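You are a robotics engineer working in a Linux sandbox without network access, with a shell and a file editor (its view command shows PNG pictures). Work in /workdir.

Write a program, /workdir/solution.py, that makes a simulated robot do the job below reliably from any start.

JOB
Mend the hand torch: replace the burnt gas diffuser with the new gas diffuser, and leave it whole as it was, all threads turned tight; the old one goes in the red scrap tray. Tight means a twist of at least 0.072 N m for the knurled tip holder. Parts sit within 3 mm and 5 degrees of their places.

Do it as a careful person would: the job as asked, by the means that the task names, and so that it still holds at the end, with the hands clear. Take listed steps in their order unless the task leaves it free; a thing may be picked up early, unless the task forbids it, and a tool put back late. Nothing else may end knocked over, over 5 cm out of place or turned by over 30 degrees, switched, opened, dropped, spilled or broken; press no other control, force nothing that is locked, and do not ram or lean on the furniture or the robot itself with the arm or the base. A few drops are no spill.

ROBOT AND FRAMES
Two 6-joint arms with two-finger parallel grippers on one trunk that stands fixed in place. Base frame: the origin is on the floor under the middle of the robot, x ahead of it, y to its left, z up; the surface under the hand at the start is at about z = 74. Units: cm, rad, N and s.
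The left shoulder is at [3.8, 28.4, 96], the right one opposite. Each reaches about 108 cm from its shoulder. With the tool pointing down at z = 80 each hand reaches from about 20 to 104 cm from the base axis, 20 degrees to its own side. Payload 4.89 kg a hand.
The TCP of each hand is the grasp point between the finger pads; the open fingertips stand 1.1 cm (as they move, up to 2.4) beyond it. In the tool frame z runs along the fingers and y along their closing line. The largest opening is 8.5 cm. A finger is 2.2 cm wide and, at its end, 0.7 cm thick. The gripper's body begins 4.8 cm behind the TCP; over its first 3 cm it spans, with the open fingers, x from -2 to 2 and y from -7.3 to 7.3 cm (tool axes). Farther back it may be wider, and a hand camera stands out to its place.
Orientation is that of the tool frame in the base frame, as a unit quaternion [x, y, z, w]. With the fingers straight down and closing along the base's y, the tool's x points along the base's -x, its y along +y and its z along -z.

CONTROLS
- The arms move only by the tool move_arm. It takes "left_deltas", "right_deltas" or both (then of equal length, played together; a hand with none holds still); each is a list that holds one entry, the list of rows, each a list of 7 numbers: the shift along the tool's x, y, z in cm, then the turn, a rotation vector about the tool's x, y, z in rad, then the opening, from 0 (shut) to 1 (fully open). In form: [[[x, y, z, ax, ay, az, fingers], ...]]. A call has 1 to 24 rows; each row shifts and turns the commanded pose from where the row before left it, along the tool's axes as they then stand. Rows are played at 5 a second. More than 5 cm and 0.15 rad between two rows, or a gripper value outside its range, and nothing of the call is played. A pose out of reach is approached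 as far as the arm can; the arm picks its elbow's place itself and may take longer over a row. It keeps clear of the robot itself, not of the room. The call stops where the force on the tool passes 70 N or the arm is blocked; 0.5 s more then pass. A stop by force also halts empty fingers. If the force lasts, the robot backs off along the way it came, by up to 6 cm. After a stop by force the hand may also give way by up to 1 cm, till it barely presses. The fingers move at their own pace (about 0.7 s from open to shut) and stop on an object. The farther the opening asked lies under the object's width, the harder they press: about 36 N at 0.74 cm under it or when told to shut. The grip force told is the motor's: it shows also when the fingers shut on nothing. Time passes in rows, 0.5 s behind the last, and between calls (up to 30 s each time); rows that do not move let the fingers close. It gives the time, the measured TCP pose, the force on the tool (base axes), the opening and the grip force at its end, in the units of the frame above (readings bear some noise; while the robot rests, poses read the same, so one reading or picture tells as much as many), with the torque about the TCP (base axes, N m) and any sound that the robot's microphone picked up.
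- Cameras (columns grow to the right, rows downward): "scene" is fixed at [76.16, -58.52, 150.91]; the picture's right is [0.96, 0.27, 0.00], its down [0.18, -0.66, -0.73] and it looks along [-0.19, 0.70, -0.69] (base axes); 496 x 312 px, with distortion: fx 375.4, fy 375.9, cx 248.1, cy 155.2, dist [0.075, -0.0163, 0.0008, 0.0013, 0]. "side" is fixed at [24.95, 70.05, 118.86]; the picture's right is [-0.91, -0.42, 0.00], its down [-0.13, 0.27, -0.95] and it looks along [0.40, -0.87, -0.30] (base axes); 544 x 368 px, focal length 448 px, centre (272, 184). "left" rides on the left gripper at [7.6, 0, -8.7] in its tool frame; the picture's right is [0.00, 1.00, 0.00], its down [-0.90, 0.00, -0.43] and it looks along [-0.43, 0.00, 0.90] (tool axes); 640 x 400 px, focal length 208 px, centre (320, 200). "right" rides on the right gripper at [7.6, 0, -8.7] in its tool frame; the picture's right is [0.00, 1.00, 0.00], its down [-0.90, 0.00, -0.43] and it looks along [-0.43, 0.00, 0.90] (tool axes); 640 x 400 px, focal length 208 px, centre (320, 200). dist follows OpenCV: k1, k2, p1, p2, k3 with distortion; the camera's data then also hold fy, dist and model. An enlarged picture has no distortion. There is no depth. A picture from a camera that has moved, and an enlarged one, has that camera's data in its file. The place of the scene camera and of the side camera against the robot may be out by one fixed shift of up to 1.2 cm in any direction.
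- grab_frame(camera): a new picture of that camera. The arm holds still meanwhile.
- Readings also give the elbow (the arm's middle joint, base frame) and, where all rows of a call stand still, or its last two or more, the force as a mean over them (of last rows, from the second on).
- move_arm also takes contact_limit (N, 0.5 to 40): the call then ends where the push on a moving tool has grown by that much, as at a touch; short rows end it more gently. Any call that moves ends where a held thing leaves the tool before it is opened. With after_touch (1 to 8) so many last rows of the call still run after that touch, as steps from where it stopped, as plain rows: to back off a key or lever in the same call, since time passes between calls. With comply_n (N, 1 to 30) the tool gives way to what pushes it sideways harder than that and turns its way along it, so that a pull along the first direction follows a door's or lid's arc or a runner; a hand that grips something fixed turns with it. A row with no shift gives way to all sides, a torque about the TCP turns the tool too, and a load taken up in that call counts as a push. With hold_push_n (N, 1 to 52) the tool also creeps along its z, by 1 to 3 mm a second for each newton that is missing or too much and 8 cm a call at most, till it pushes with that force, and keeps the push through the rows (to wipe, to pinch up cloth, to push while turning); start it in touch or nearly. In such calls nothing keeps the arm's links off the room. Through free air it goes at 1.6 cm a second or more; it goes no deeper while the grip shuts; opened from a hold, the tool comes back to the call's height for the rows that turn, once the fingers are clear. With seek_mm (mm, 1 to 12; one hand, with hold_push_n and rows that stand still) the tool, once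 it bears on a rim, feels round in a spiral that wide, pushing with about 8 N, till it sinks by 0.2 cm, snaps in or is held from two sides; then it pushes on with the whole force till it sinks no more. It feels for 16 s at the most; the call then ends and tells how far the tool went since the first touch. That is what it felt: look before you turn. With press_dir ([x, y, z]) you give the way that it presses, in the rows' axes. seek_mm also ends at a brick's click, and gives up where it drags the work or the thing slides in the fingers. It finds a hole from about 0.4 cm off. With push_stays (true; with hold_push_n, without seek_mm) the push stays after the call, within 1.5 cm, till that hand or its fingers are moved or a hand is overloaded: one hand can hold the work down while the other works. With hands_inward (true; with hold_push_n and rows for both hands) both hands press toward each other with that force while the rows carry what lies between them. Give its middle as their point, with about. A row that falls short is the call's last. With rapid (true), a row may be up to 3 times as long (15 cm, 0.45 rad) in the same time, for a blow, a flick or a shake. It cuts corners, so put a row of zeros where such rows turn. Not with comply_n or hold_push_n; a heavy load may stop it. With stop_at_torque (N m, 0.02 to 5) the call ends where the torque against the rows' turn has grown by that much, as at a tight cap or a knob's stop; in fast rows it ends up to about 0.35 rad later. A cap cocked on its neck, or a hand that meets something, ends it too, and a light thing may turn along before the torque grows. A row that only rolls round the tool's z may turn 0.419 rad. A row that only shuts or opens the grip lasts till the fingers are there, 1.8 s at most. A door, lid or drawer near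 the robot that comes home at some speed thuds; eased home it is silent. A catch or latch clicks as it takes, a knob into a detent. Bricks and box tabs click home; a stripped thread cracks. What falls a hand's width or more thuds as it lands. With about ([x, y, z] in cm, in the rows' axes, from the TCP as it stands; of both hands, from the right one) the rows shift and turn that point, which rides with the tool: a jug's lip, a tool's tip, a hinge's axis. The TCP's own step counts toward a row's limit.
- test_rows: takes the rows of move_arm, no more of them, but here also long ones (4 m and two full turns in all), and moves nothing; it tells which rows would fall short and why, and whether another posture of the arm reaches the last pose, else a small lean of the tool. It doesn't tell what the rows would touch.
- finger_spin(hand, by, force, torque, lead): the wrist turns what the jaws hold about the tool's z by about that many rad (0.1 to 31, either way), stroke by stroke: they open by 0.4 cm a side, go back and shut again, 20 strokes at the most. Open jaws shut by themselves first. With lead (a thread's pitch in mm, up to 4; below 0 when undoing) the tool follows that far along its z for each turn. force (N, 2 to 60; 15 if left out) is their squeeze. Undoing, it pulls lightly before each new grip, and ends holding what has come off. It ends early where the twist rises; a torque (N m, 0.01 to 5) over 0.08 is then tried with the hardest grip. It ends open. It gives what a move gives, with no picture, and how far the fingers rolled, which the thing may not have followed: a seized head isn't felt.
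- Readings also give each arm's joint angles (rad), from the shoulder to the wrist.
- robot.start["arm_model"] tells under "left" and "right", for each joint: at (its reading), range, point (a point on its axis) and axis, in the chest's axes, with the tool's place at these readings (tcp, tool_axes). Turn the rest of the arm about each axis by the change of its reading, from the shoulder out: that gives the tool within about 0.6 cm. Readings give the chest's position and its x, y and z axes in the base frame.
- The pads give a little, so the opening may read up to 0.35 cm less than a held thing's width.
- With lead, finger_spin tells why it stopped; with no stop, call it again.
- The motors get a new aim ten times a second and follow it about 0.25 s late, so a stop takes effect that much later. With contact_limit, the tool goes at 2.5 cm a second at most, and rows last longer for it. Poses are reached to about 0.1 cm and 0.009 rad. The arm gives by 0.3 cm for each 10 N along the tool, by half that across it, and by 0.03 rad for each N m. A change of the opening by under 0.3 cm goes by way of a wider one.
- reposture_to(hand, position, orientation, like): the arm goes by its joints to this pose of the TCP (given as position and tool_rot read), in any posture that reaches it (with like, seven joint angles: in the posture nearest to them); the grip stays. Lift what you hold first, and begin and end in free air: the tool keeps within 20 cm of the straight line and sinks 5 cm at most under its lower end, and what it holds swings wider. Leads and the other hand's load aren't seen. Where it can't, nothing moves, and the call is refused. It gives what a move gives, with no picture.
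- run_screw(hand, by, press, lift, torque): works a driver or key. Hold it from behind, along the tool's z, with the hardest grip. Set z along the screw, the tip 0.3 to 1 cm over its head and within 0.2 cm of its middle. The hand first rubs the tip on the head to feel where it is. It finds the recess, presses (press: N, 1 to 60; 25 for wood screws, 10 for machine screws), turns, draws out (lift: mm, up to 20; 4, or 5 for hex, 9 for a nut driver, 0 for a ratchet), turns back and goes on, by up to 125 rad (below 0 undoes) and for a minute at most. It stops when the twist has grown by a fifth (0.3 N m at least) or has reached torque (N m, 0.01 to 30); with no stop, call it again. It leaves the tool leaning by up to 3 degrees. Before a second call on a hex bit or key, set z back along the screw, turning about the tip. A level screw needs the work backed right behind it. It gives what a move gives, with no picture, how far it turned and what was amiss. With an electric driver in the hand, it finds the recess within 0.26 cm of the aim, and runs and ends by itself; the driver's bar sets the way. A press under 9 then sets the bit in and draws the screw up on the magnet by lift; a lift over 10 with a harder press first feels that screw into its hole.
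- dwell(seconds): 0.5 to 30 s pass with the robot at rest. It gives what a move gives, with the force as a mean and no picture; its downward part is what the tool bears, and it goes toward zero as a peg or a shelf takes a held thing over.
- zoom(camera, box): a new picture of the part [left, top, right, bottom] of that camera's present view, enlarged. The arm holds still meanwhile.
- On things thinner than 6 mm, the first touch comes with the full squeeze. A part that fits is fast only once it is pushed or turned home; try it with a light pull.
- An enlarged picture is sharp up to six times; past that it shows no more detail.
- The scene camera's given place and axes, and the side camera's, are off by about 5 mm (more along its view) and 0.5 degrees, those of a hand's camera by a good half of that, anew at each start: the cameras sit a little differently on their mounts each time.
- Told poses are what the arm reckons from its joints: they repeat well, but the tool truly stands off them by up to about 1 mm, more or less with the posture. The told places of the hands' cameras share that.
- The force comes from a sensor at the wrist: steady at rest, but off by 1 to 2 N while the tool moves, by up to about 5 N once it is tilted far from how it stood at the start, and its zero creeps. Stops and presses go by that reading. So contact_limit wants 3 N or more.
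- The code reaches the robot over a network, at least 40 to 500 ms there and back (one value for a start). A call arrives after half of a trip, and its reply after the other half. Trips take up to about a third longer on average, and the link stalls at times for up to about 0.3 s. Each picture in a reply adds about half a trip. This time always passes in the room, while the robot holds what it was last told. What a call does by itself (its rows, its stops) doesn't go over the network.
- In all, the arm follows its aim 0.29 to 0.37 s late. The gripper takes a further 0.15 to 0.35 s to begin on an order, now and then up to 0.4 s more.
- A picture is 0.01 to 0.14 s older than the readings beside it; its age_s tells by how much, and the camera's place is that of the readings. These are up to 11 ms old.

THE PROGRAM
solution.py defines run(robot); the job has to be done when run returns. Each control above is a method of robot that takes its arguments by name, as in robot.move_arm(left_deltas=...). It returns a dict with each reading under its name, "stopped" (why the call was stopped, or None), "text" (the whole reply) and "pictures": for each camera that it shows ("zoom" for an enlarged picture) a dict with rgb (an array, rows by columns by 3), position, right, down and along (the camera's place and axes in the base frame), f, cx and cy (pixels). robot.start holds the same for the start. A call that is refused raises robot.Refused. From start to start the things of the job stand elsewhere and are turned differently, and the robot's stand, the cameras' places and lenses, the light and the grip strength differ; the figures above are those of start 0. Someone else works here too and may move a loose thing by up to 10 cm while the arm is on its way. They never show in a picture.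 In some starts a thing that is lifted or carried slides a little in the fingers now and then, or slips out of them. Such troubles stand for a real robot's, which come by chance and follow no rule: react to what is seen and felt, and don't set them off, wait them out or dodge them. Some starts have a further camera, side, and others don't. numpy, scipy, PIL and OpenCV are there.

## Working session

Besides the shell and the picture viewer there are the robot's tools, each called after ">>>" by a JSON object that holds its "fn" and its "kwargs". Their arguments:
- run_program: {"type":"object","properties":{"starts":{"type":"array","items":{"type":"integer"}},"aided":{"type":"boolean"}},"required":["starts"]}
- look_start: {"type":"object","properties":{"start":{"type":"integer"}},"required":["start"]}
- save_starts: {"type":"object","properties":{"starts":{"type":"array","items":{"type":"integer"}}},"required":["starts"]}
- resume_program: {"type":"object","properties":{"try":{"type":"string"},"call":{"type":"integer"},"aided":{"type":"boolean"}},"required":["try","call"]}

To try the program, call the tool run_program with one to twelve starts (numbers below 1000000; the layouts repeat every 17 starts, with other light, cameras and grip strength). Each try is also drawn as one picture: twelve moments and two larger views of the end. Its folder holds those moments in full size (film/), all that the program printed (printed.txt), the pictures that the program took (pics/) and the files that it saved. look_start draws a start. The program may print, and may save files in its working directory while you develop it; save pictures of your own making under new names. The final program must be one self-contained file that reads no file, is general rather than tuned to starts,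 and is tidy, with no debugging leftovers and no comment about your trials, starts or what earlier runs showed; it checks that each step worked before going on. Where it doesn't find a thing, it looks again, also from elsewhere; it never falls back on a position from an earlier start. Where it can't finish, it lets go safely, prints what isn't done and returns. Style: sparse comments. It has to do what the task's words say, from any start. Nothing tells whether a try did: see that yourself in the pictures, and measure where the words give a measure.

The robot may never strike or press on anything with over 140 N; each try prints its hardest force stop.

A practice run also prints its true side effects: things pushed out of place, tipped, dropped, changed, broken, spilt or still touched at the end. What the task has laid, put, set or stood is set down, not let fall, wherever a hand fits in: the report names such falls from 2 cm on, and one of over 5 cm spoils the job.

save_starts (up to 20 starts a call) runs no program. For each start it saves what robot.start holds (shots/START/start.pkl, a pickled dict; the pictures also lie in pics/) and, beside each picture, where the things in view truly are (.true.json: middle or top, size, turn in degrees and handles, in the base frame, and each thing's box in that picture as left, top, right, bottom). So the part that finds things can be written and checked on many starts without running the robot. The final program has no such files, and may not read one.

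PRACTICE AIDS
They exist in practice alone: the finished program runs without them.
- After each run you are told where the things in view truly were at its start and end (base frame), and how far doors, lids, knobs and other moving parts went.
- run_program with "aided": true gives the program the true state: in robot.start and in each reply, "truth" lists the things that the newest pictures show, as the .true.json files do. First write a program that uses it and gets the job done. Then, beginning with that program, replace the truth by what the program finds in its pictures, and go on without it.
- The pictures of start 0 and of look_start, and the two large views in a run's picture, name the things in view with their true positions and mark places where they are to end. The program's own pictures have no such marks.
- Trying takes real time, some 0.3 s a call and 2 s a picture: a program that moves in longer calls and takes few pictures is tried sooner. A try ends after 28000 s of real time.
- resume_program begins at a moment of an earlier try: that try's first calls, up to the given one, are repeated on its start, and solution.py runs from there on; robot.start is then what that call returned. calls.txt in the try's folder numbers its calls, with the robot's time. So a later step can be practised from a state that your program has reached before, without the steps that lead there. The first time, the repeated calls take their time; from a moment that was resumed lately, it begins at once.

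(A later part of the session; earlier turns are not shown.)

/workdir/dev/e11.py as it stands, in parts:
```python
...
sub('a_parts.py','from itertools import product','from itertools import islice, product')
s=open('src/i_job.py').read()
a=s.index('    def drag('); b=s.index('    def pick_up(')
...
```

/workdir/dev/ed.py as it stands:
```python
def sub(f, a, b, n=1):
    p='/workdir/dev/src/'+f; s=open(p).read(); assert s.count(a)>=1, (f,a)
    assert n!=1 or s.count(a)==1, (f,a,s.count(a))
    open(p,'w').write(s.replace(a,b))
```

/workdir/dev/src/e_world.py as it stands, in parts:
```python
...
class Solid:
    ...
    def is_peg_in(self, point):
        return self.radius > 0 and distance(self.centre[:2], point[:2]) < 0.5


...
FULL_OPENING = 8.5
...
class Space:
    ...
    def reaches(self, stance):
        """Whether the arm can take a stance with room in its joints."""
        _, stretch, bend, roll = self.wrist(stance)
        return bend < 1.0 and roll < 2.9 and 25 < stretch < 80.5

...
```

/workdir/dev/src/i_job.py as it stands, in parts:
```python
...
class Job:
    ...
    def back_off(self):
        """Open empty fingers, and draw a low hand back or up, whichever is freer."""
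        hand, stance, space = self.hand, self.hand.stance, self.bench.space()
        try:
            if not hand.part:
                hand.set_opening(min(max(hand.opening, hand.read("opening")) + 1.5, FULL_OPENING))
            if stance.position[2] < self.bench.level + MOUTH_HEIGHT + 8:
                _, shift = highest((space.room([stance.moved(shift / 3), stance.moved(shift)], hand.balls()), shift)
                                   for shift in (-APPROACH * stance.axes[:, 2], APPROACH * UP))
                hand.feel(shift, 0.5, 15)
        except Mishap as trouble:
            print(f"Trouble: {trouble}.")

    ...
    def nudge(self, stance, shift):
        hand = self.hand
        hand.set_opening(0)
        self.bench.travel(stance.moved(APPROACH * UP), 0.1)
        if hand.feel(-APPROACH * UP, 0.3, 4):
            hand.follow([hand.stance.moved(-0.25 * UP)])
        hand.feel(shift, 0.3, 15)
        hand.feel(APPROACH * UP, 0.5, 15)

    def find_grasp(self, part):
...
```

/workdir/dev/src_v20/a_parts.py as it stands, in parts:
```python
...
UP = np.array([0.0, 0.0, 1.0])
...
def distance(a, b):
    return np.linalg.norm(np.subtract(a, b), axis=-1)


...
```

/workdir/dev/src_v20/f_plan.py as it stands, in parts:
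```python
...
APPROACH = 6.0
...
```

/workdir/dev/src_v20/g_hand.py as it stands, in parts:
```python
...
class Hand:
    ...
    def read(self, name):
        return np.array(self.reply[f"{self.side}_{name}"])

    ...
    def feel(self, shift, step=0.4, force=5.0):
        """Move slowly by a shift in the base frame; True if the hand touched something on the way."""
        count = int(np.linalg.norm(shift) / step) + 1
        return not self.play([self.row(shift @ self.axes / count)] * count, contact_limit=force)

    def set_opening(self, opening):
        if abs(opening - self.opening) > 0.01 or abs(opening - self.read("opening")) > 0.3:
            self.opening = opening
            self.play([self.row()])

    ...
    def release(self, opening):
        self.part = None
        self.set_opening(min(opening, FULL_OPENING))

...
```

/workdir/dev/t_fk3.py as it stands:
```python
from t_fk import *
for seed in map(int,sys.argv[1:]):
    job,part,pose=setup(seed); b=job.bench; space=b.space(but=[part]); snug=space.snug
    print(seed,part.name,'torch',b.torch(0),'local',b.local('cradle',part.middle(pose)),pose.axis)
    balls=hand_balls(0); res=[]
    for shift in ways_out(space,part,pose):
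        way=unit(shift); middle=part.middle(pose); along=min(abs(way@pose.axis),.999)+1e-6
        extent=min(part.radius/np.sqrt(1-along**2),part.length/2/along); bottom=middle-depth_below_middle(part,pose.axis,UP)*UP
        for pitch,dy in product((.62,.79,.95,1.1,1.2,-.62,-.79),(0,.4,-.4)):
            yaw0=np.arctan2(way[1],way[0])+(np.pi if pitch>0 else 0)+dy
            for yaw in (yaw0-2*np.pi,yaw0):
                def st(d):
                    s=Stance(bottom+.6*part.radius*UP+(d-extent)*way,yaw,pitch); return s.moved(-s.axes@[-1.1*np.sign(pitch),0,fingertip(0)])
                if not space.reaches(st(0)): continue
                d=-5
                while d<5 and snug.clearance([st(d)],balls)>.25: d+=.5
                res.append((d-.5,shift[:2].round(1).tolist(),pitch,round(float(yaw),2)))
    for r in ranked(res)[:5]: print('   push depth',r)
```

```bash
cd /workdir/dev; sed -i 's/25 < stretch < 80.5$/25 < stretch < 79/' src/e_world.py; sed -n '/^.. 450/,$p' /tmp/fake3.txt; grep -c GIVEUP /tmp/fake3.txt; timeout 500 python3 t_fk3.py 228 299 316 333 350 390 497 800
```

```text
.. 450
651 GIVEUP burnt gas diffuser [1.1  2.32 1.58] [0.71 0.71 0.  ] {'the fingers find no room round the *.': 2} [] cpu 59
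604 GIVEUP tip holder [0.29 0.33 1.44] [ 0.76 -0.65  0.  ] {'the fingers touched something by the *.': 9, 'nudge': 18, 'the * is hemmed in.': 3} [] cpu 297
       hand take>pick_up>travel>go -1.39 hand [58.82 -1.98 82.46] -2.28 0.5
       hand back_off>set_opening -1.39 hand [58.82 -1.98 82.46] -2.28 0.5
       hand fetch>take>pick_up>feel -0.43 hand [61.8  -0.53 79.7 ] 2.43 -0.62
       hand pick_up>find_grasp>travel>go -0.84 hand [64.22 -0.77 83.78] 2.73 -0.3
       hand pick_up>find_grasp>nudge>feel -0.44 hand [58.34 -1.62 78.87] -2.09 0.79
       hand take>pick_up>find_grasp>nudge -0.65 hand [62.66 -2.72 82.92] -0.52 0.5
665 ok burnt gas diffuser [-0.29 -0.37  1.58] [-0.18  0.98  0.  ] {'the fingers touched something by the *.': 2, 'the * has swung in the fingers.': 1} [] cpu 6
       hand take>pick_up>travel>go -1.06 hand [70.8  -8.53 82.65] -1.39 0.5
       hand back_off>set_opening -1.06 hand [70.8  -8.53 82.65] -1.39 0.5
       hand scrap>take>pick_up>feel -0.42 hand [71.37 -7.45 81.11] 2.06 -0.5
.. 500
700 GIVEUP new gas diffuser [-0.28  2.58  1.58] [ 0.85 -0.53  0.  ] {'the fingers find no room round the *.': 2} [] cpu 59
729 ok tip holder [8.48 8.2  0.84] [-0.09  1.    0.  ] {'the * has swung in the fingers.': 2} [] cpu 5
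       hand fetch>set_aside>lower>feel -0.43 hand [51.89 20.   76.04] -0.0 -0.55
       hand set_aside>lower>release>set_opening -0.41 hand [51.89 20.   76.04] -0.0 -0.55
.. 550
775 ok burnt gas diffuser [-0.08  0.38  1.58] [-0.68 -0.73  0.  ] {'the fingers touched something by the *.': 5} [] cpu 18
       hand scrap>take>pick_up>feel -0.41 hand [63.5  -6.67 81.28] 0.82 -0.5
       hand back_off>set_opening -1.2 hand [67.76 -6.82 82.63] -0.75 0.5
       hand take>pick_up>travel>go -1.2 hand [67.76 -6.82 82.63] -0.75 0.5
       hand scrap>in_tray>travel>go -0.48 hand [67.76 -6.82 83.35] -0.75 0.5
.. 600
800 GIVEUP tip holder [1.41 1.75 1.44] [ 0.88 -0.47  0.  ] {'the fingers find no room round the *.': 2} [] cpu 82
.. 650
.. 700
done 702
11
228 tip holder torch [75.5  0.  74. ] local [-0.07 -4.93  0.84] [-0.01 -1.    0.  ]
   push depth (-4.0, [1.5, 0.0], 0.95, 3.14)
   push depth (-4.0, [1.5, 0.0], -0.79, 0.0)
   push depth (-4.0, [1.5, 0.0], -0.79, 0.4)
   push depth (-4.5, [1.7, 1.0], -0.62, 0.12)
   push depth (-4.5, [1.7, 1.0], -0.79, 0.12)
299 burnt gas diffuser torch [65.5 -5.  74. ] local [ 7.79 -2.52  1.58] [-0.66 -0.75  0.  ]
   push depth (-2.0, [2.5, 0.0], 0.95, 3.14)
   push depth (-2.5, [2.5, 0.0], 0.79, 3.14)
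   push depth (-3.0, [2.5, 0.0], 0.95, 2.74)
   push depth (-3.0, [2.6, -1.5], 0.95, 3.02)
   push depth (-3.5, [2.5, 0.0], 0.62, 3.14)
316 tip holder torch [65.5 -5.  74. ] local [ 1.22 -0.73  1.44] [ 0.28 -0.96  0.  ]
   push depth (-0.5, [4.0, 0.0], 0.95, 3.14)
   push depth (-0.5, [4.0, 0.0], -0.79, 0.4)
   push depth (-1.0, [4.0, 0.0], -0.79, 0.0)
   push depth (-1.5, [4.0, 0.0], -0.62, 0.4)
   push depth (-2.0, [4.0, 0.0], 0.79, 3.14)
333 new gas diffuser torch [65.5 -5.  74. ] local [ 0.98 -2.05  1.58] [0.9  0.43 0.  ]
   push depth (-0.5, [3.0, 1.7], -0.79, 0.52)
   push depth (-1.0, [3.0, 0.0], -0.79, 0.4)
   push depth (-1.0, [3.0, 1.7], -0.79, 0.12)
   push depth (-1.5, [3.0, 0.0], 0.95, 3.14)
   push depth (-2.0, [3.0, 0.0], -0.79, 0.0)
350 new gas diffuser torch [65.5 -5.  74. ] local [ 0.37 -1.78  1.58] [ 0.83 -0.56  0.  ]
   push depth (0.0, [3.5, 0.0], -0.79, 0.4)
   push depth (0.0, [3.5, 2.0], -0.79, 0.52)
   push depth (-0.5, [3.5, 0.0], 0.95, 3.14)
   push depth (-0.5, [3.5, 2.0], -0.79, 0.12)
   push depth (-1.0, [3.5, 0.0], -0.79, 0.0)
390 tip holder torch [60.5  0.  74. ] local [11.32 -2.72  1.44] [0.36 0.93 0.  ]
   push depth (-2.0, [-2.2, 1.3], 0.62, -0.92)
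   push depth (-3.0, [3.5, 2.0], 0.95, 3.27)
   push depth (-3.5, [4.0, 0.0], 0.95, 3.14)
   push depth (-3.5, [3.5, 2.0], 0.79, 3.27)
   push depth (-4.0, [4.0, 0.0], 0.79, 3.14)
497 tip holder torch [60.5  0.  74. ] local [ 9.76 -3.17  1.44] [ 0.42 -0.91  0.  ]
   push depth (-3.0, [4.0, 0.0], 0.95, 3.14)
   push depth (-3.5, [4.0, 0.0], 0.79, 3.14)
   push depth (-3.5, [4.0, 0.0], -0.79, 0.0)
   push depth (-4.5, [4.0, 0.0], 0.62, 3.14)
   push depth (-4.5, [4.0, 0.0], 0.95, 2.74)
800 tip holder torch [60.5 -5.  74. ] local [ 1.75 -1.41  1.44] [ 0.88 -0.47  0.  ]
   push depth (0.0, [4.0, 0.0], -0.79, 0.4)
   push depth (-0.5, [4.0, 0.0], 0.95, 3.14)
   push depth (-1.0, [4.0, 0.0], -0.62, 0.4)
   push depth (-1.0, [4.0, 0.0], -0.79, 0.0)
   push depth (-1.5, [4.0, 0.0], 0.79, 3.14)
```

```bash
cd /workdir/dev; cat > /tmp/e.py <<'EOF'
import sys; sys.path.insert(0,'/workdir/dev')
from ed import sub
sub('i_job.py','''"""Open empty fingers, and draw a low hand back or up, whichever is freer."""''','''"""Let go of what was gripped amiss, and draw a low hand back or up, whichever is freer."""''')
sub('i_job.py','''            if not hand.part:
                hand.set_opening(min(max(hand.opening, hand.read("opening")) + 1.5, FULL_OPENING))
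''','''            if not hand.part and hand.read("grasp_force") > 3:
                hand.release(hand.read("opening") + 0.8)
''')
EOF
python3 /tmp/e.py; grep -n "25 < stretch" src/e_world.py; timeout 400 python3 fake.py s 282 544 665 775 198 36 56; rm -rf src_v21; cp -r src src_v21; ./build.sh debug.py
```

```text
192:        return bend < 1.0 and roll < 2.9 and 25 < stretch < 79
544 ok new gas diffuser [-0.19 -0.39  1.58] [-0.82  0.58  0.  ] {'the fingers touched something by the *.': 4, 'the * has swung in the fingers.': 1} [] cpu 9
       hand take>pick_up>travel>go -1.15 hand [63.78 -2.55 82.91] -2.19 0.4
       hand fetch>take>pick_up>feel -0.41 hand [67.35 -1.84 81.36] 2.53 -0.5
       hand pick_up>find_grasp>travel>go -0.67 hand [63.78 -2.55 83.57] 0.96 -0.4
665 ok burnt gas diffuser [-0.29 -0.37  1.58] [-0.18  0.98  0.  ] {'the fingers touched something by the *.': 2, 'the * has swung in the fingers.': 1} [] cpu 7
       hand take>pick_up>travel>go -1.06 hand [70.8  -8.53 82.65] -1.39 0.5
       hand scrap>take>pick_up>feel -0.42 hand [71.37 -7.45 81.11] 2.06 -0.5
282 ok tip holder [0.14 0.12 1.44] [0.69 0.73 0.  ] {'the fingers touched something by the *.': 4} [] cpu 23
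       hand fetch>take>pick_up>feel -0.43 hand [63.74 -6.89 79.32] 0.82 -0.5
       hand take>pick_up>travel>go -1.28 hand [67.03 -7.24 82.7 ] 2.09 -0.4
       hand pick_up>find_grasp>travel>go -1.04 hand [67.03 -7.24 83.44] 2.09 -0.4
198 ok gas shroud [  7.08 -12.59   1.36] [ 0.92 -0.4   0.  ] {'the * has swung in the fingers.': 6} [] cpu 9
36 ok new gas diffuser [-1.15 -1.05  1.58] [-0.41 -0.91  0.  ] {} [] cpu 1
775 ok burnt gas diffuser [-0.08  0.38  1.58] [-0.68 -0.73  0.  ] {'the fingers touched something by the *.': 5} [] cpu 21
       hand scrap>take>pick_up>feel -0.43 hand [66.89 -7.18 82.07] 2.09 -0.5
       hand take>pick_up>travel>go -1.2 hand [67.76 -6.82 82.63] -0.75 0.5
       hand scrap>in_tray>travel>go -0.48 hand [67.76 -6.82 83.35] -0.75 0.5
56 ok new gas diffuser [2.91 8.32 1.58] [-0.07  1.    0.  ] {'the * has swung in the fingers.': 1} [] cpu 11
done 7
1788 ../solution.py
```

>>> {"fn": "run_program", "kwargs": {"starts": [400,401,402,403,404,405,406,407,408,409,410,411]}}

```text
start 400: the program ran to its end; ended at 599 s after 202 calls; force stops 0; side effects: none; picture: runs/039_start400/film.png
truly, at the start (base frame, cm): new gas diffuser middle [48.1, -23.1, 75.0], turned 2.0 degrees; gas shroud middle [60.5, 0.0, 89.2], turned -90.0 degrees; red scrap tray top [48.7, 12.0, 74.4], turned -90.0 degrees; leaflet middle [79.1, -16.7, 87.3], turned -94.0 degrees; scrap tray middle [48.7, 12.0, 75.2], turned -90.0 degrees
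truly, at the end (base frame, cm): new gas diffuser middle [60.5, 0.0, 87.8], turned 3.0 degrees; gas shroud middle [60.5, 0.0, 89.2], turned -74.0 degrees; burnt gas diffuser middle [48.5, 11.9, 75.4], turned -90.0 degrees; red scrap tray top [48.7, 12.0, 74.4], turned -90.0 degrees; leaflet middle [79.1, -16.7, 87.3], turned -94.0 degrees
[595] The torch is mended.

start 401: the program ran to its end; ended at 611 s after 202 calls; force stops 0; side effects: none; picture: runs/039_start401/film.png
truly, at the start (base frame, cm): new gas diffuser middle [45.0, -0.8, 75.0], turned -167.0 degrees; gas shroud middle [65.5, -5.0, 89.2], turned -90.0 degrees; red scrap tray top [53.7, 7.0, 74.4], turned -90.0 degrees; leaflet middle [80.7, -13.9, 87.3], turned -91.0 degrees; scrap tray middle [53.7, 7.0, 75.2], turned -90.0 degrees
truly, at the end (base frame, cm): new gas diffuser middle [65.5, -5.0, 87.8], turned -164.0 degrees; gas shroud middle [65.5, -5.0, 89.2], turned -112.0 degrees; burnt gas diffuser middle [53.7, 7.0, 75.4], turned -90.0 degrees; red scrap tray top [53.7, 7.0, 74.4], turned -90.0 degrees; leaflet middle [80.7, -13.9, 87.3], turned -91.0 degrees
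[607] The torch is mended.

start 402: the program ran to its end; ended at 649 s after 189 calls; force stops 0; side effects: none; picture: runs/039_start402/film.png
truly, at the start (base frame, cm): new gas diffuser middle [60.0, -15.8, 75.0], turned 90.0 degrees; gas shroud middle [75.5, 0.0, 89.2], turned -90.0 degrees; red scrap tray top [63.7, 12.0, 74.4], turned -90.0 degrees
truly, at the end (base frame, cm): new gas diffuser middle [75.5, -0.1, 87.8], turned 90.0 degrees; gas shroud middle [75.5, 0.0, 89.2], turned -91.0 degrees; burnt gas diffuser middle [63.5, 12.2, 75.4], turned -90.0 degrees; red scrap tray top [63.7, 12.0, 74.4], turned -90.0 degrees
[643] The torch is mended.

start 403: the program ran to its end; ended at 581 s after 191 calls; force stops 0; side effects: none; picture: runs/039_start403/film.png
truly, at the start (base frame, cm): new gas diffuser middle [76.9, -7.2, 75.0], turned 116.0 degrees; gas shroud middle [75.5, 0.0, 89.2], turned -90.0 degrees; red scrap tray top [63.7, 12.0, 74.4], turned -90.0 degrees
truly, at the end (base frame, cm): new gas diffuser middle [75.5, 0.0, 87.8], turned 57.0 degrees; gas shroud middle [75.5, 0.0, 89.2], turned -90.0 degrees; burnt gas diffuser middle [63.6, 11.9, 75.4], turned -90.0 degrees; red scrap tray top [63.7, 12.0, 74.4], turned -90.0 degrees
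[576] The torch is mended.

start 404: the program ran to its end; ended at 605 s after 188 calls; force stops 0; side effects: none; picture: runs/039_start404/film.png
truly, at the start (base frame, cm): new gas diffuser middle [54.0, -11.5, 75.8], turned 93.0 degrees; gas shroud middle [65.5, -5.0, 89.2], turned -90.0 degrees; red scrap tray top [53.7, 7.0, 74.4], turned -90.0 degrees; leaflet middle [85.1, -17.8, 87.3], turned -97.0 degrees; scrap tray middle [53.7, 7.0, 75.2], turned -90.0 degrees
truly, at the end (base frame, cm): new gas diffuser middle [65.5, -5.0, 87.8], turned 138.0 degrees; gas shroud middle [65.5, -5.0, 89.2], turned -90.0 degrees; burnt gas diffuser middle [53.4, 6.9, 75.4], turned -90.0 degrees; red scrap tray top [53.7, 7.0, 74.4], turned -90.0 degrees
[601] The torch is mended.

start 405: the program ran to its end; ended at 642 s after 228 calls; force stops 0; side effects: none; picture: runs/039_start405/film.png
truly, at the start (base frame, cm): new gas diffuser middle [69.7, -6.4, 75.0], turned 33.0 degrees; gas shroud middle [60.5, -5.0, 89.2], turned -90.0 degrees; red scrap tray top [48.7, 7.0, 74.4], turned -90.0 degrees; scrap tray middle [48.7, 7.0, 75.2], turned -90.0 degrees
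truly, at the end (base frame, cm): new gas diffuser middle [60.5, -5.1, 87.8], turned -26.0 degrees; gas shroud middle [60.5, -5.0, 89.2], turned -90.0 degrees; burnt gas diffuser middle [48.5, 6.9, 75.4], turned -93.0 degrees; red scrap tray top [48.7, 7.0, 74.4], turned -90.0 degrees
[294] Trouble: the burnt gas diffuser slipped out of the fingers.
[354] Trouble: the new gas diffuser is no longer where it was.
[637] The torch is mended.

start 406: the program ran to its end; ended at 674 s after 232 calls; force stops 0; side effects: none; picture: runs/039_start406/film.png
truly, at the start (base frame, cm): new gas diffuser middle [48.3, -38.0, 75.0], turned 174.0 degrees; gas shroud middle [65.5, -10.0, 89.2], turned -90.0 degrees; red scrap tray top [53.7, 2.0, 74.4], turned -90.0 degrees; scrap tray middle [53.7, 2.0, 75.2], turned -90.0 degrees
truly, at the end (base frame, cm): new gas diffuser middle [65.5, -9.9, 87.8], turned 173.0 degrees; gas shroud middle [65.5, -10.0, 89.2], turned -83.0 degrees; burnt gas diffuser middle [53.6, 2.0, 75.4], turned -90.0 degrees; red scrap tray top [53.7, 2.0, 74.4], turned -90.0 degrees; scrap tray middle [53.7, 2.0, 75.2], turned -90.0 degrees
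[578] Trouble: the gas shroud slipped out of the fingers.
[670] The torch is mended.

start 407: the program ran to its end; ended at 603 s after 199 calls; force stops 0; side effects: none; picture: runs/039_start407/film.png
truly, at the start (base frame, cm): new gas diffuser middle [39.4, -14.0, 75.0], turned -146.0 degrees; gas shroud middle [60.5, 0.0, 89.2], turned -90.0 degrees; red scrap tray top [48.7, 12.0, 74.4], turned -90.0 degrees; scrap tray middle [48.7, 12.0, 75.2], turned -90.0 degrees; leaflet middle [85.3, -13.5, 87.3], turned -88.0 degrees
truly, at the end (base frame, cm): new gas diffuser middle [60.6, 0.0, 87.8], turned -150.0 degrees; gas shroud middle [60.5, 0.0, 89.2], turned -90.0 degrees; burnt gas diffuser middle [48.4, 12.0, 75.4], turned -90.0 degrees; red scrap tray top [48.7, 12.0, 74.4], turned -90.0 degrees
[598] The torch is mended.

start 408: the program ran to its end; ended at 627 s after 189 calls; force stops 0; side effects: none; picture: runs/039_start408/film.png
truly, at the start (base frame, cm): new gas diffuser middle [63.3, -9.5, 75.0], turned -172.0 degrees; gas shroud middle [65.5, 0.0, 89.2], turned -90.0 degrees; red scrap tray top [53.7, 12.0, 74.4], turned -90.0 degrees
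truly, at the end (base frame, cm): new gas diffuser middle [65.5, -0.1, 87.8], turned 172.0 degrees; gas shroud middle [65.5, 0.0, 89.2], turned -90.0 degrees; burnt gas diffuser middle [53.4, 11.9, 75.4], turned -91.0 degrees; red scrap tray top [53.7, 12.0, 74.4], turned -90.0 degrees
[622] The torch is mended.

start 409: the program ran to its end; ended at 619 s after 198 calls; force stops 0; side effects: none; picture: runs/039_start409/film.png
truly, at the start (base frame, cm): new gas diffuser middle [65.5, -1.0, 75.0], turned 8.0 degrees; gas shroud middle [60.5, -5.0, 89.2], turned -90.0 degrees; red scrap tray top [48.7, 7.0, 74.4], turned -90.0 degrees; scrap tray middle [48.7, 7.0, 75.2], turned -90.0 degrees; leaflet middle [79.8, 0.4, 87.3], turned -92.0 degrees
truly, at the end (base frame, cm): new gas diffuser middle [60.5, -5.0, 87.8], turned 9.0 degrees; gas shroud middle [60.5, -5.0, 89.2], turned -90.0 degrees; burnt gas diffuser middle [48.6, 7.0, 75.4], turned -90.0 degrees; red scrap tray top [48.7, 7.0, 74.4], turned -90.0 degrees
[615] The torch is mended.

start 410: the program ran to its end; ended at 594 s after 195 calls; force stops 0; side effects: none; picture: runs/039_start410/film.png
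truly, at the start (base frame, cm): new gas diffuser middle [65.0, -10.9, 75.0], turned -100.0 degrees; gas shroud middle [70.5, -5.0, 89.2], turned -90.0 degrees; red scrap tray top [58.7, 7.0, 74.4], turned -90.0 degrees; scrap tray middle [58.7, 7.0, 75.2], turned -90.0 degrees
truly, at the end (base frame, cm): new gas diffuser middle [70.5, -5.1, 87.8], turned -115.0 degrees; gas shroud middle [70.5, -5.0, 89.2], turned -90.0 degrees; burnt gas diffuser middle [58.5, 7.0, 75.4], turned -90.0 degrees; red scrap tray top [58.7, 7.0, 74.4], turned -90.0 degrees
[590] The torch is mended.

start 411: the program ran to its end; ended at 675 s after 216 calls; force stops 0; side effects: none; picture: runs/039_start411/film.png
truly, at the start (base frame, cm): new gas diffuser middle [71.6, -10.8, 74.9], turned -179.0 degrees; gas shroud middle [70.5, -5.0, 89.2], turned -90.0 degrees; red scrap tray top [58.7, 7.0, 74.4], turned -90.0 degrees; scrap tray middle [58.7, 7.0, 75.2], turned -90.0 degrees
truly, at the end (base frame, cm): new gas diffuser middle [70.5, -5.0, 87.8], turned -178.0 degrees; gas shroud middle [70.5, -5.0, 89.2], turned -89.0 degrees; burnt gas diffuser middle [58.6, 7.2, 75.4], turned -90.0 degrees; red scrap tray top [58.7, 7.0, 74.4], turned -90.0 degrees
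[670] The torch is mended.
```

```bash
cd /workdir/dev; cat > /tmp/e.py <<'EOF'
import sys; sys.path.insert(0,'/workdir/dev')
from ed import sub
sub('e_world.py','''        return self.radius > 0 and distance(self.centre[:2], point[:2]) < 0.5''','''        return self.radius > 0 and distance(self.centre[:2], point[:2]) < 0.5 and self.centre[2] < point[2]''')
EOF
python3 /tmp/e.py; timeout 560 python3 fake.py s 282 544 665 775 604 447
```

```text
544 ok new gas diffuser [-0.19 -0.39  1.58] [-0.82  0.58  0.  ] {'the * has swung in the fingers.': 1} [] cpu 4
665 ok burnt gas diffuser [-0.29 -0.37  1.58] [-0.18  0.98  0.  ] {'the * has swung in the fingers.': 1} [] cpu 3
282 ok tip holder [0.14 0.12 1.44] [0.69 0.73 0.  ] {} [] cpu 9
775 ok burnt gas diffuser [-0.08  0.38  1.58] [-0.68 -0.73  0.  ] {} [] cpu 2
604 ok tip holder [0.29 0.33 1.44] [ 0.76 -0.65  0.  ] {'the * has swung in the fingers.': 1} [] cpu 7
447 ok gas shroud [1.29 2.14 1.96] [-0.99 -0.12  0.  ] {'nudge': 1, 'the * has swung in the fingers.': 1} [] cpu 54
       hand pick_up>find_grasp>nudge>feel -0.41 hand [63.22 -2.86 82.13] 0.0 -0.79
       hand pick_up>find_grasp>travel>go -0.9 hand [63.22 -2.86 82.87] 0.0 -0.79
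done 6
```

```bash
cd /workdir/dev; cat > /tmp/e.py <<'EOF'
import sys; sys.path.insert(0,'/workdir/dev')
from ed import sub
sub('i_job.py','''        hand.feel(shift, 0.3, 15)
        hand.feel(APPROACH * UP, 0.5, 15)
''','''        hand.feel(shift, 0.3, 15)
        self.back_off()
''')
EOF
python3 /tmp/e.py; timeout 300 python3 fake.py s 447 34; rm -rf src_v22; cp -r src src_v22; ./build.sh debug.py; (python3 fake.py 1000 1400 > /tmp/fake4.txt 2>&1 &)
```

```text
34 ok tip holder [0.23 1.35 1.44] [ 0.97 -0.22  0.  ] {'there is no free way for the hand.': 1} [] cpu 10
447 ok gas shroud [1.29 2.14 1.96] [-0.99 -0.12  0.  ] {'nudge': 1, 'the * has swung in the fingers.': 1} [] cpu 57
done 2
1788 ../solution.py
```

>>> {"fn": "run_program", "kwargs": {"starts": [70001,70002,70003,70004,70005,70006,70007,70008,70009,70010,70011,70012]}}

```text
start 70001: the program ran to its end; ended at 605 s after 187 calls; force stops 0; side effects: none; picture: runs/040_start70001/film.png
truly, at the start (base frame, cm): new gas diffuser middle [76.9, -7.2, 75.0], turned 116.0 degrees; gas shroud middle [75.5, 0.0, 89.2], turned -90.0 degrees; red scrap tray top [63.7, 12.0, 74.4], turned -90.0 degrees
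truly, at the end (base frame, cm): new gas diffuser middle [75.5, 0.0, 87.8], turned 58.0 degrees; gas shroud middle [75.5, 0.0, 89.2], turned -90.0 degrees; burnt gas diffuser middle [63.6, 12.0, 75.4], turned -89.0 degrees; red scrap tray top [63.7, 12.0, 74.4], turned -90.0 degrees
[600] The torch is mended.

start 70002: the program ran to its end; ended at 616 s after 201 calls; force stops 0; side effects: none; picture: runs/040_start70002/film.png
truly, at the start (base frame, cm): new gas diffuser middle [54.0, -11.5, 75.8], turned 93.0 degrees; gas shroud middle [65.5, -5.0, 89.2], turned -90.0 degrees; red scrap tray top [53.7, 7.0, 74.4], turned -90.0 degrees; scrap tray middle [53.7, 7.0, 75.2], turned -90.0 degrees
truly, at the end (base frame, cm): new gas diffuser middle [65.5, -5.1, 87.8], turned 115.0 degrees; gas shroud middle [65.5, -5.0, 89.2], turned -90.0 degrees; burnt gas diffuser middle [53.5, 7.0, 75.4], turned -90.0 degrees; red scrap tray top [53.7, 7.0, 74.4], turned -90.0 degrees
[612] The torch is mended.

start 70003: the program ran to its end; ended at 653 s after 245 calls; force stops 0; side effects: none; picture: runs/040_start70003/film.png
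truly, at the start (base frame, cm): new gas diffuser middle [69.7, -6.4, 75.0], turned 33.0 degrees; gas shroud middle [60.5, -5.0, 89.2], turned -90.0 degrees; red scrap tray top [48.7, 7.0, 74.4], turned -90.0 degrees; scrap tray middle [48.7, 7.0, 75.2], turned -90.0 degrees
truly, at the end (base frame, cm): new gas diffuser middle [60.5, -5.0, 87.8], turned 71.0 degrees; gas shroud middle [60.5, -5.0, 89.2], turned -91.0 degrees; burnt gas diffuser middle [48.7, 6.9, 75.4], turned -90.0 degrees; red scrap tray top [48.7, 7.0, 74.4], turned -90.0 degrees
[89] Trouble: the gas shroud did not come to rest where it should.
[328] Trouble: the new gas diffuser slipped out of the fingers.
[377] Trouble: the fingers missed the new gas diffuser.
[649] The torch is mended.

start 70004: the program ran to its end; ended at 647 s after 202 calls; force stops 0; side effects: none; picture: runs/040_start70004/film.png
truly, at the start (base frame, cm): new gas diffuser middle [48.3, -38.0, 75.0], turned 174.0 degrees; gas shroud middle [65.5, -10.0, 89.2], turned -90.0 degrees; red scrap tray top [53.7, 2.0, 74.4], turned -90.0 degrees; scrap tray middle [53.7, 2.0, 75.2], turned -90.0 degrees
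truly, at the end (base frame, cm): new gas diffuser middle [65.5, -10.0, 87.8], turned 173.0 degrees; gas shroud middle [65.5, -10.0, 89.2], turned -90.0 degrees; burnt gas diffuser middle [53.5, 1.8, 75.4], turned -90.0 degrees; red scrap tray top [53.7, 2.0, 74.4], turned -90.0 degrees; scrap tray middle [53.7, 2.0, 75.2], turned -90.0 degrees
[642] The torch is mended.

start 70005: the program ran to its end; ended at 570 s after 197 calls; force stops 0; side effects: none; picture: runs/040_start70005/film.png
truly, at the start (base frame, cm): new gas diffuser middle [39.4, -14.0, 75.0], turned -146.0 degrees; gas shroud middle [60.5, 0.0, 89.2], turned -90.0 degrees; red scrap tray top [48.7, 12.0, 74.4], turned -90.0 degrees; scrap tray middle [48.7, 12.0, 75.2], turned -90.0 degrees
truly, at the end (base frame, cm): new gas diffuser middle [60.5, 0.0, 87.8], turned -146.0 degrees; gas shroud middle [60.5, 0.0, 89.2], turned -90.0 degrees; burnt gas diffuser middle [48.6, 12.0, 75.4], turned -90.0 degrees; red scrap tray top [48.7, 12.0, 74.4], turned -90.0 degrees
[566] The torch is mended.

start 70006: the program ran to its end; ended at 568 s after 190 calls; force stops 0; side effects: none; picture: runs/040_start70006/film.png
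truly, at the start (base frame, cm): new gas diffuser middle [63.3, -9.5, 75.0], turned -172.0 degrees; gas shroud middle [65.5, 0.0, 89.2], turned -90.0 degrees; red scrap tray top [53.7, 12.0, 74.4], turned -90.0 degrees; scrap tray middle [53.7, 12.0, 75.2], turned -90.0 degrees
truly, at the end (base frame, cm): new gas diffuser middle [65.5, 0.0, 87.8], turned 172.0 degrees; gas shroud middle [65.5, 0.0, 89.2], turned -95.0 degrees; burnt gas diffuser middle [53.5, 12.1, 75.4], turned -89.0 degrees; red scrap tray top [53.7, 12.0, 74.4], turned -90.0 degrees
[564] The torch is mended.

start 70007: the program ran to its end; ended at 646 s after 230 calls; force stops 0; side effects: none; picture: runs/040_start70007/film.png
truly, at the start (base frame, cm): new gas diffuser middle [65.5, -1.0, 75.0], turned 8.0 degrees; gas shroud middle [60.5, -5.0, 89.2], turned -90.0 degrees; red scrap tray top [48.7, 7.0, 74.4], turned -90.0 degrees; scrap tray middle [48.7, 7.0, 75.2], turned -90.0 degrees
truly, at the end (base frame, cm): new gas diffuser middle [60.4, -5.0, 87.8], turned 9.0 degrees; gas shroud middle [60.5, -5.0, 89.2], turned -90.0 degrees; burnt gas diffuser middle [48.5, 7.0, 75.4], turned -91.0 degrees; red scrap tray top [48.7, 7.0, 74.4], turned -90.0 degrees
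[250] Trouble: the tip holder slipped out of the fingers.
[643] The torch is mended.

start 70008: the program ran to its end; ended at 618 s after 207 calls; force stops 0; side effects: none; picture: runs/040_start70008/film.png
truly, at the start (base frame, cm): new gas diffuser middle [65.0, -10.9, 75.0], turned -100.0 degrees; gas shroud middle [70.5, -5.0, 89.2], turned -90.0 degrees; red scrap tray top [58.7, 7.0, 74.4], turned -90.0 degrees
truly, at the end (base frame, cm): new gas diffuser middle [70.5, -5.1, 87.8], turned -115.0 degrees; gas shroud middle [70.5, -5.0, 89.2], turned -90.0 degrees; burnt gas diffuser middle [58.6, 6.9, 75.4], turned -90.0 degrees; red scrap tray top [58.7, 7.0, 74.4], turned -90.0 degrees
[337] Trouble: the fingers missed the new gas diffuser.
[614] The torch is mended.

start 70009: the program ran to its end; ended at 681 s after 210 calls; force stops 0; side effects: none; picture: runs/040_start70009/film.png
truly, at the start (base frame, cm): new gas diffuser middle [71.6, -10.8, 74.9], turned -179.0 degrees; gas shroud middle [70.5, -5.0, 89.2], turned -90.0 degrees; red scrap tray top [58.7, 7.0, 74.4], turned -90.0 degrees; leaflet middle [91.2, -18.4, 87.3], turned -91.0 degrees
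truly, at the end (base frame, cm): new gas diffuser middle [70.4, -5.1, 87.8], turned -157.0 degrees; gas shroud middle [70.5, -5.0, 89.2], turned -89.0 degrees; burnt gas diffuser middle [58.5, 6.9, 75.4], turned -90.0 degrees; red scrap tray top [58.7, 7.0, 74.4], turned -90.0 degrees
[676] The torch is mended.

start 70010: the program ran to its end; ended at 654 s after 243 calls; force stops 0; side effects: none; picture: runs/040_start70010/film.png
truly, at the start (base frame, cm): new gas diffuser middle [57.5, -6.1, 75.0], turned -170.0 degrees; gas shroud middle [60.5, 0.0, 89.2], turned -90.0 degrees; red scrap tray top [41.5, -12.7, 74.4], turned 91.0 degrees
truly, at the end (base frame, cm): new gas diffuser middle [60.6, 0.0, 87.8], turned 159.0 degrees; gas shroud middle [60.5, 0.0, 89.2], turned -91.0 degrees; burnt gas diffuser middle [41.1, -12.7, 75.4], turned -90.0 degrees; red scrap tray top [41.5, -12.7, 74.4], turned 91.0 degrees; scrap tray middle [41.5, -12.7, 75.2], turned 91.0 degrees
[251] Trouble: the tip holder slipped out of the fingers.
[651] The torch is mended.

start 70011: the program ran to its end; ended at 759 s after 240 calls; force stops 0; side effects: none; picture: runs/040_start70011/film.png
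truly, at the start (base frame, cm): new gas diffuser middle [67.6, -15.2, 75.0], turned -165.0 degrees; gas shroud middle [65.5, -5.0, 89.2], turned -90.0 degrees; red scrap tray top [53.7, 7.0, 74.4], turned -90.0 degrees; scrap tray middle [53.7, 7.0, 75.2], turned -90.0 degrees; leaflet middle [81.8, -3.5, 87.3], turned -94.0 degrees
truly, at the end (base frame, cm): new gas diffuser middle [65.5, -5.0, 87.8], turned -163.0 degrees; gas shroud middle [65.5, -5.0, 89.2], turned -49.0 degrees; burnt gas diffuser middle [53.6, 6.9, 75.4], turned -90.0 degrees; red scrap tray top [53.7, 7.0, 74.4], turned -90.0 degrees
[416] Trouble: the tip holder slipped out of the fingers.
[656] Trouble: the gas shroud slipped out of the fingers.
[754] The torch is mended.

start 70012: the program ran to its end; ended at 594 s after 186 calls; force stops 0; side effects: none; picture: runs/040_start70012/film.png
truly, at the start (base frame, cm): new gas diffuser middle [78.8, -1.4, 75.0], turned 164.0 degrees; gas shroud middle [70.5, -5.0, 89.2], turned -90.0 degrees; red scrap tray top [58.7, 7.0, 74.4], turned -90.0 degrees; scrap tray middle [58.7, 7.0, 75.2], turned -90.0 degrees
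truly, at the end (base frame, cm): new gas diffuser middle [70.5, -5.1, 87.8], turned -152.0 degrees; gas shroud middle [70.5, -5.0, 89.2], turned -90.0 degrees; burnt gas diffuser middle [58.5, 7.0, 75.4], turned -91.0 degrees; red scrap tray top [58.7, 7.0, 74.4], turned -90.0 degrees
[590] The torch is mended.
```

```bash
cat /tmp/fake4.txt
```

```text
1030 GIVEUP new gas diffuser [3.72 2.26 1.58] [0.62 0.78 0.  ] {'the fingers find no room round the *.': 2} [] cpu 46
.. 50
1078 GIVEUP burnt gas diffuser [6.34 0.03 1.  ] [-0. -0. -1.] {'the fingers find no room round the *.': 2} [] cpu 20
.. 100
1121 ok new gas diffuser [2.41 2.44 1.58] [-0.98  0.19  0.  ] {'the * could not be taken from its top.': 2, 'the * has swung in the fingers.': 5} [] cpu 24
.. 150
.. 200
.. 250
1268 GIVEUP burnt gas diffuser [2.42 9.44 1.58] [0.25 0.97 0.  ] {'the fingers find no room round the *.': 2} [] cpu 59
```

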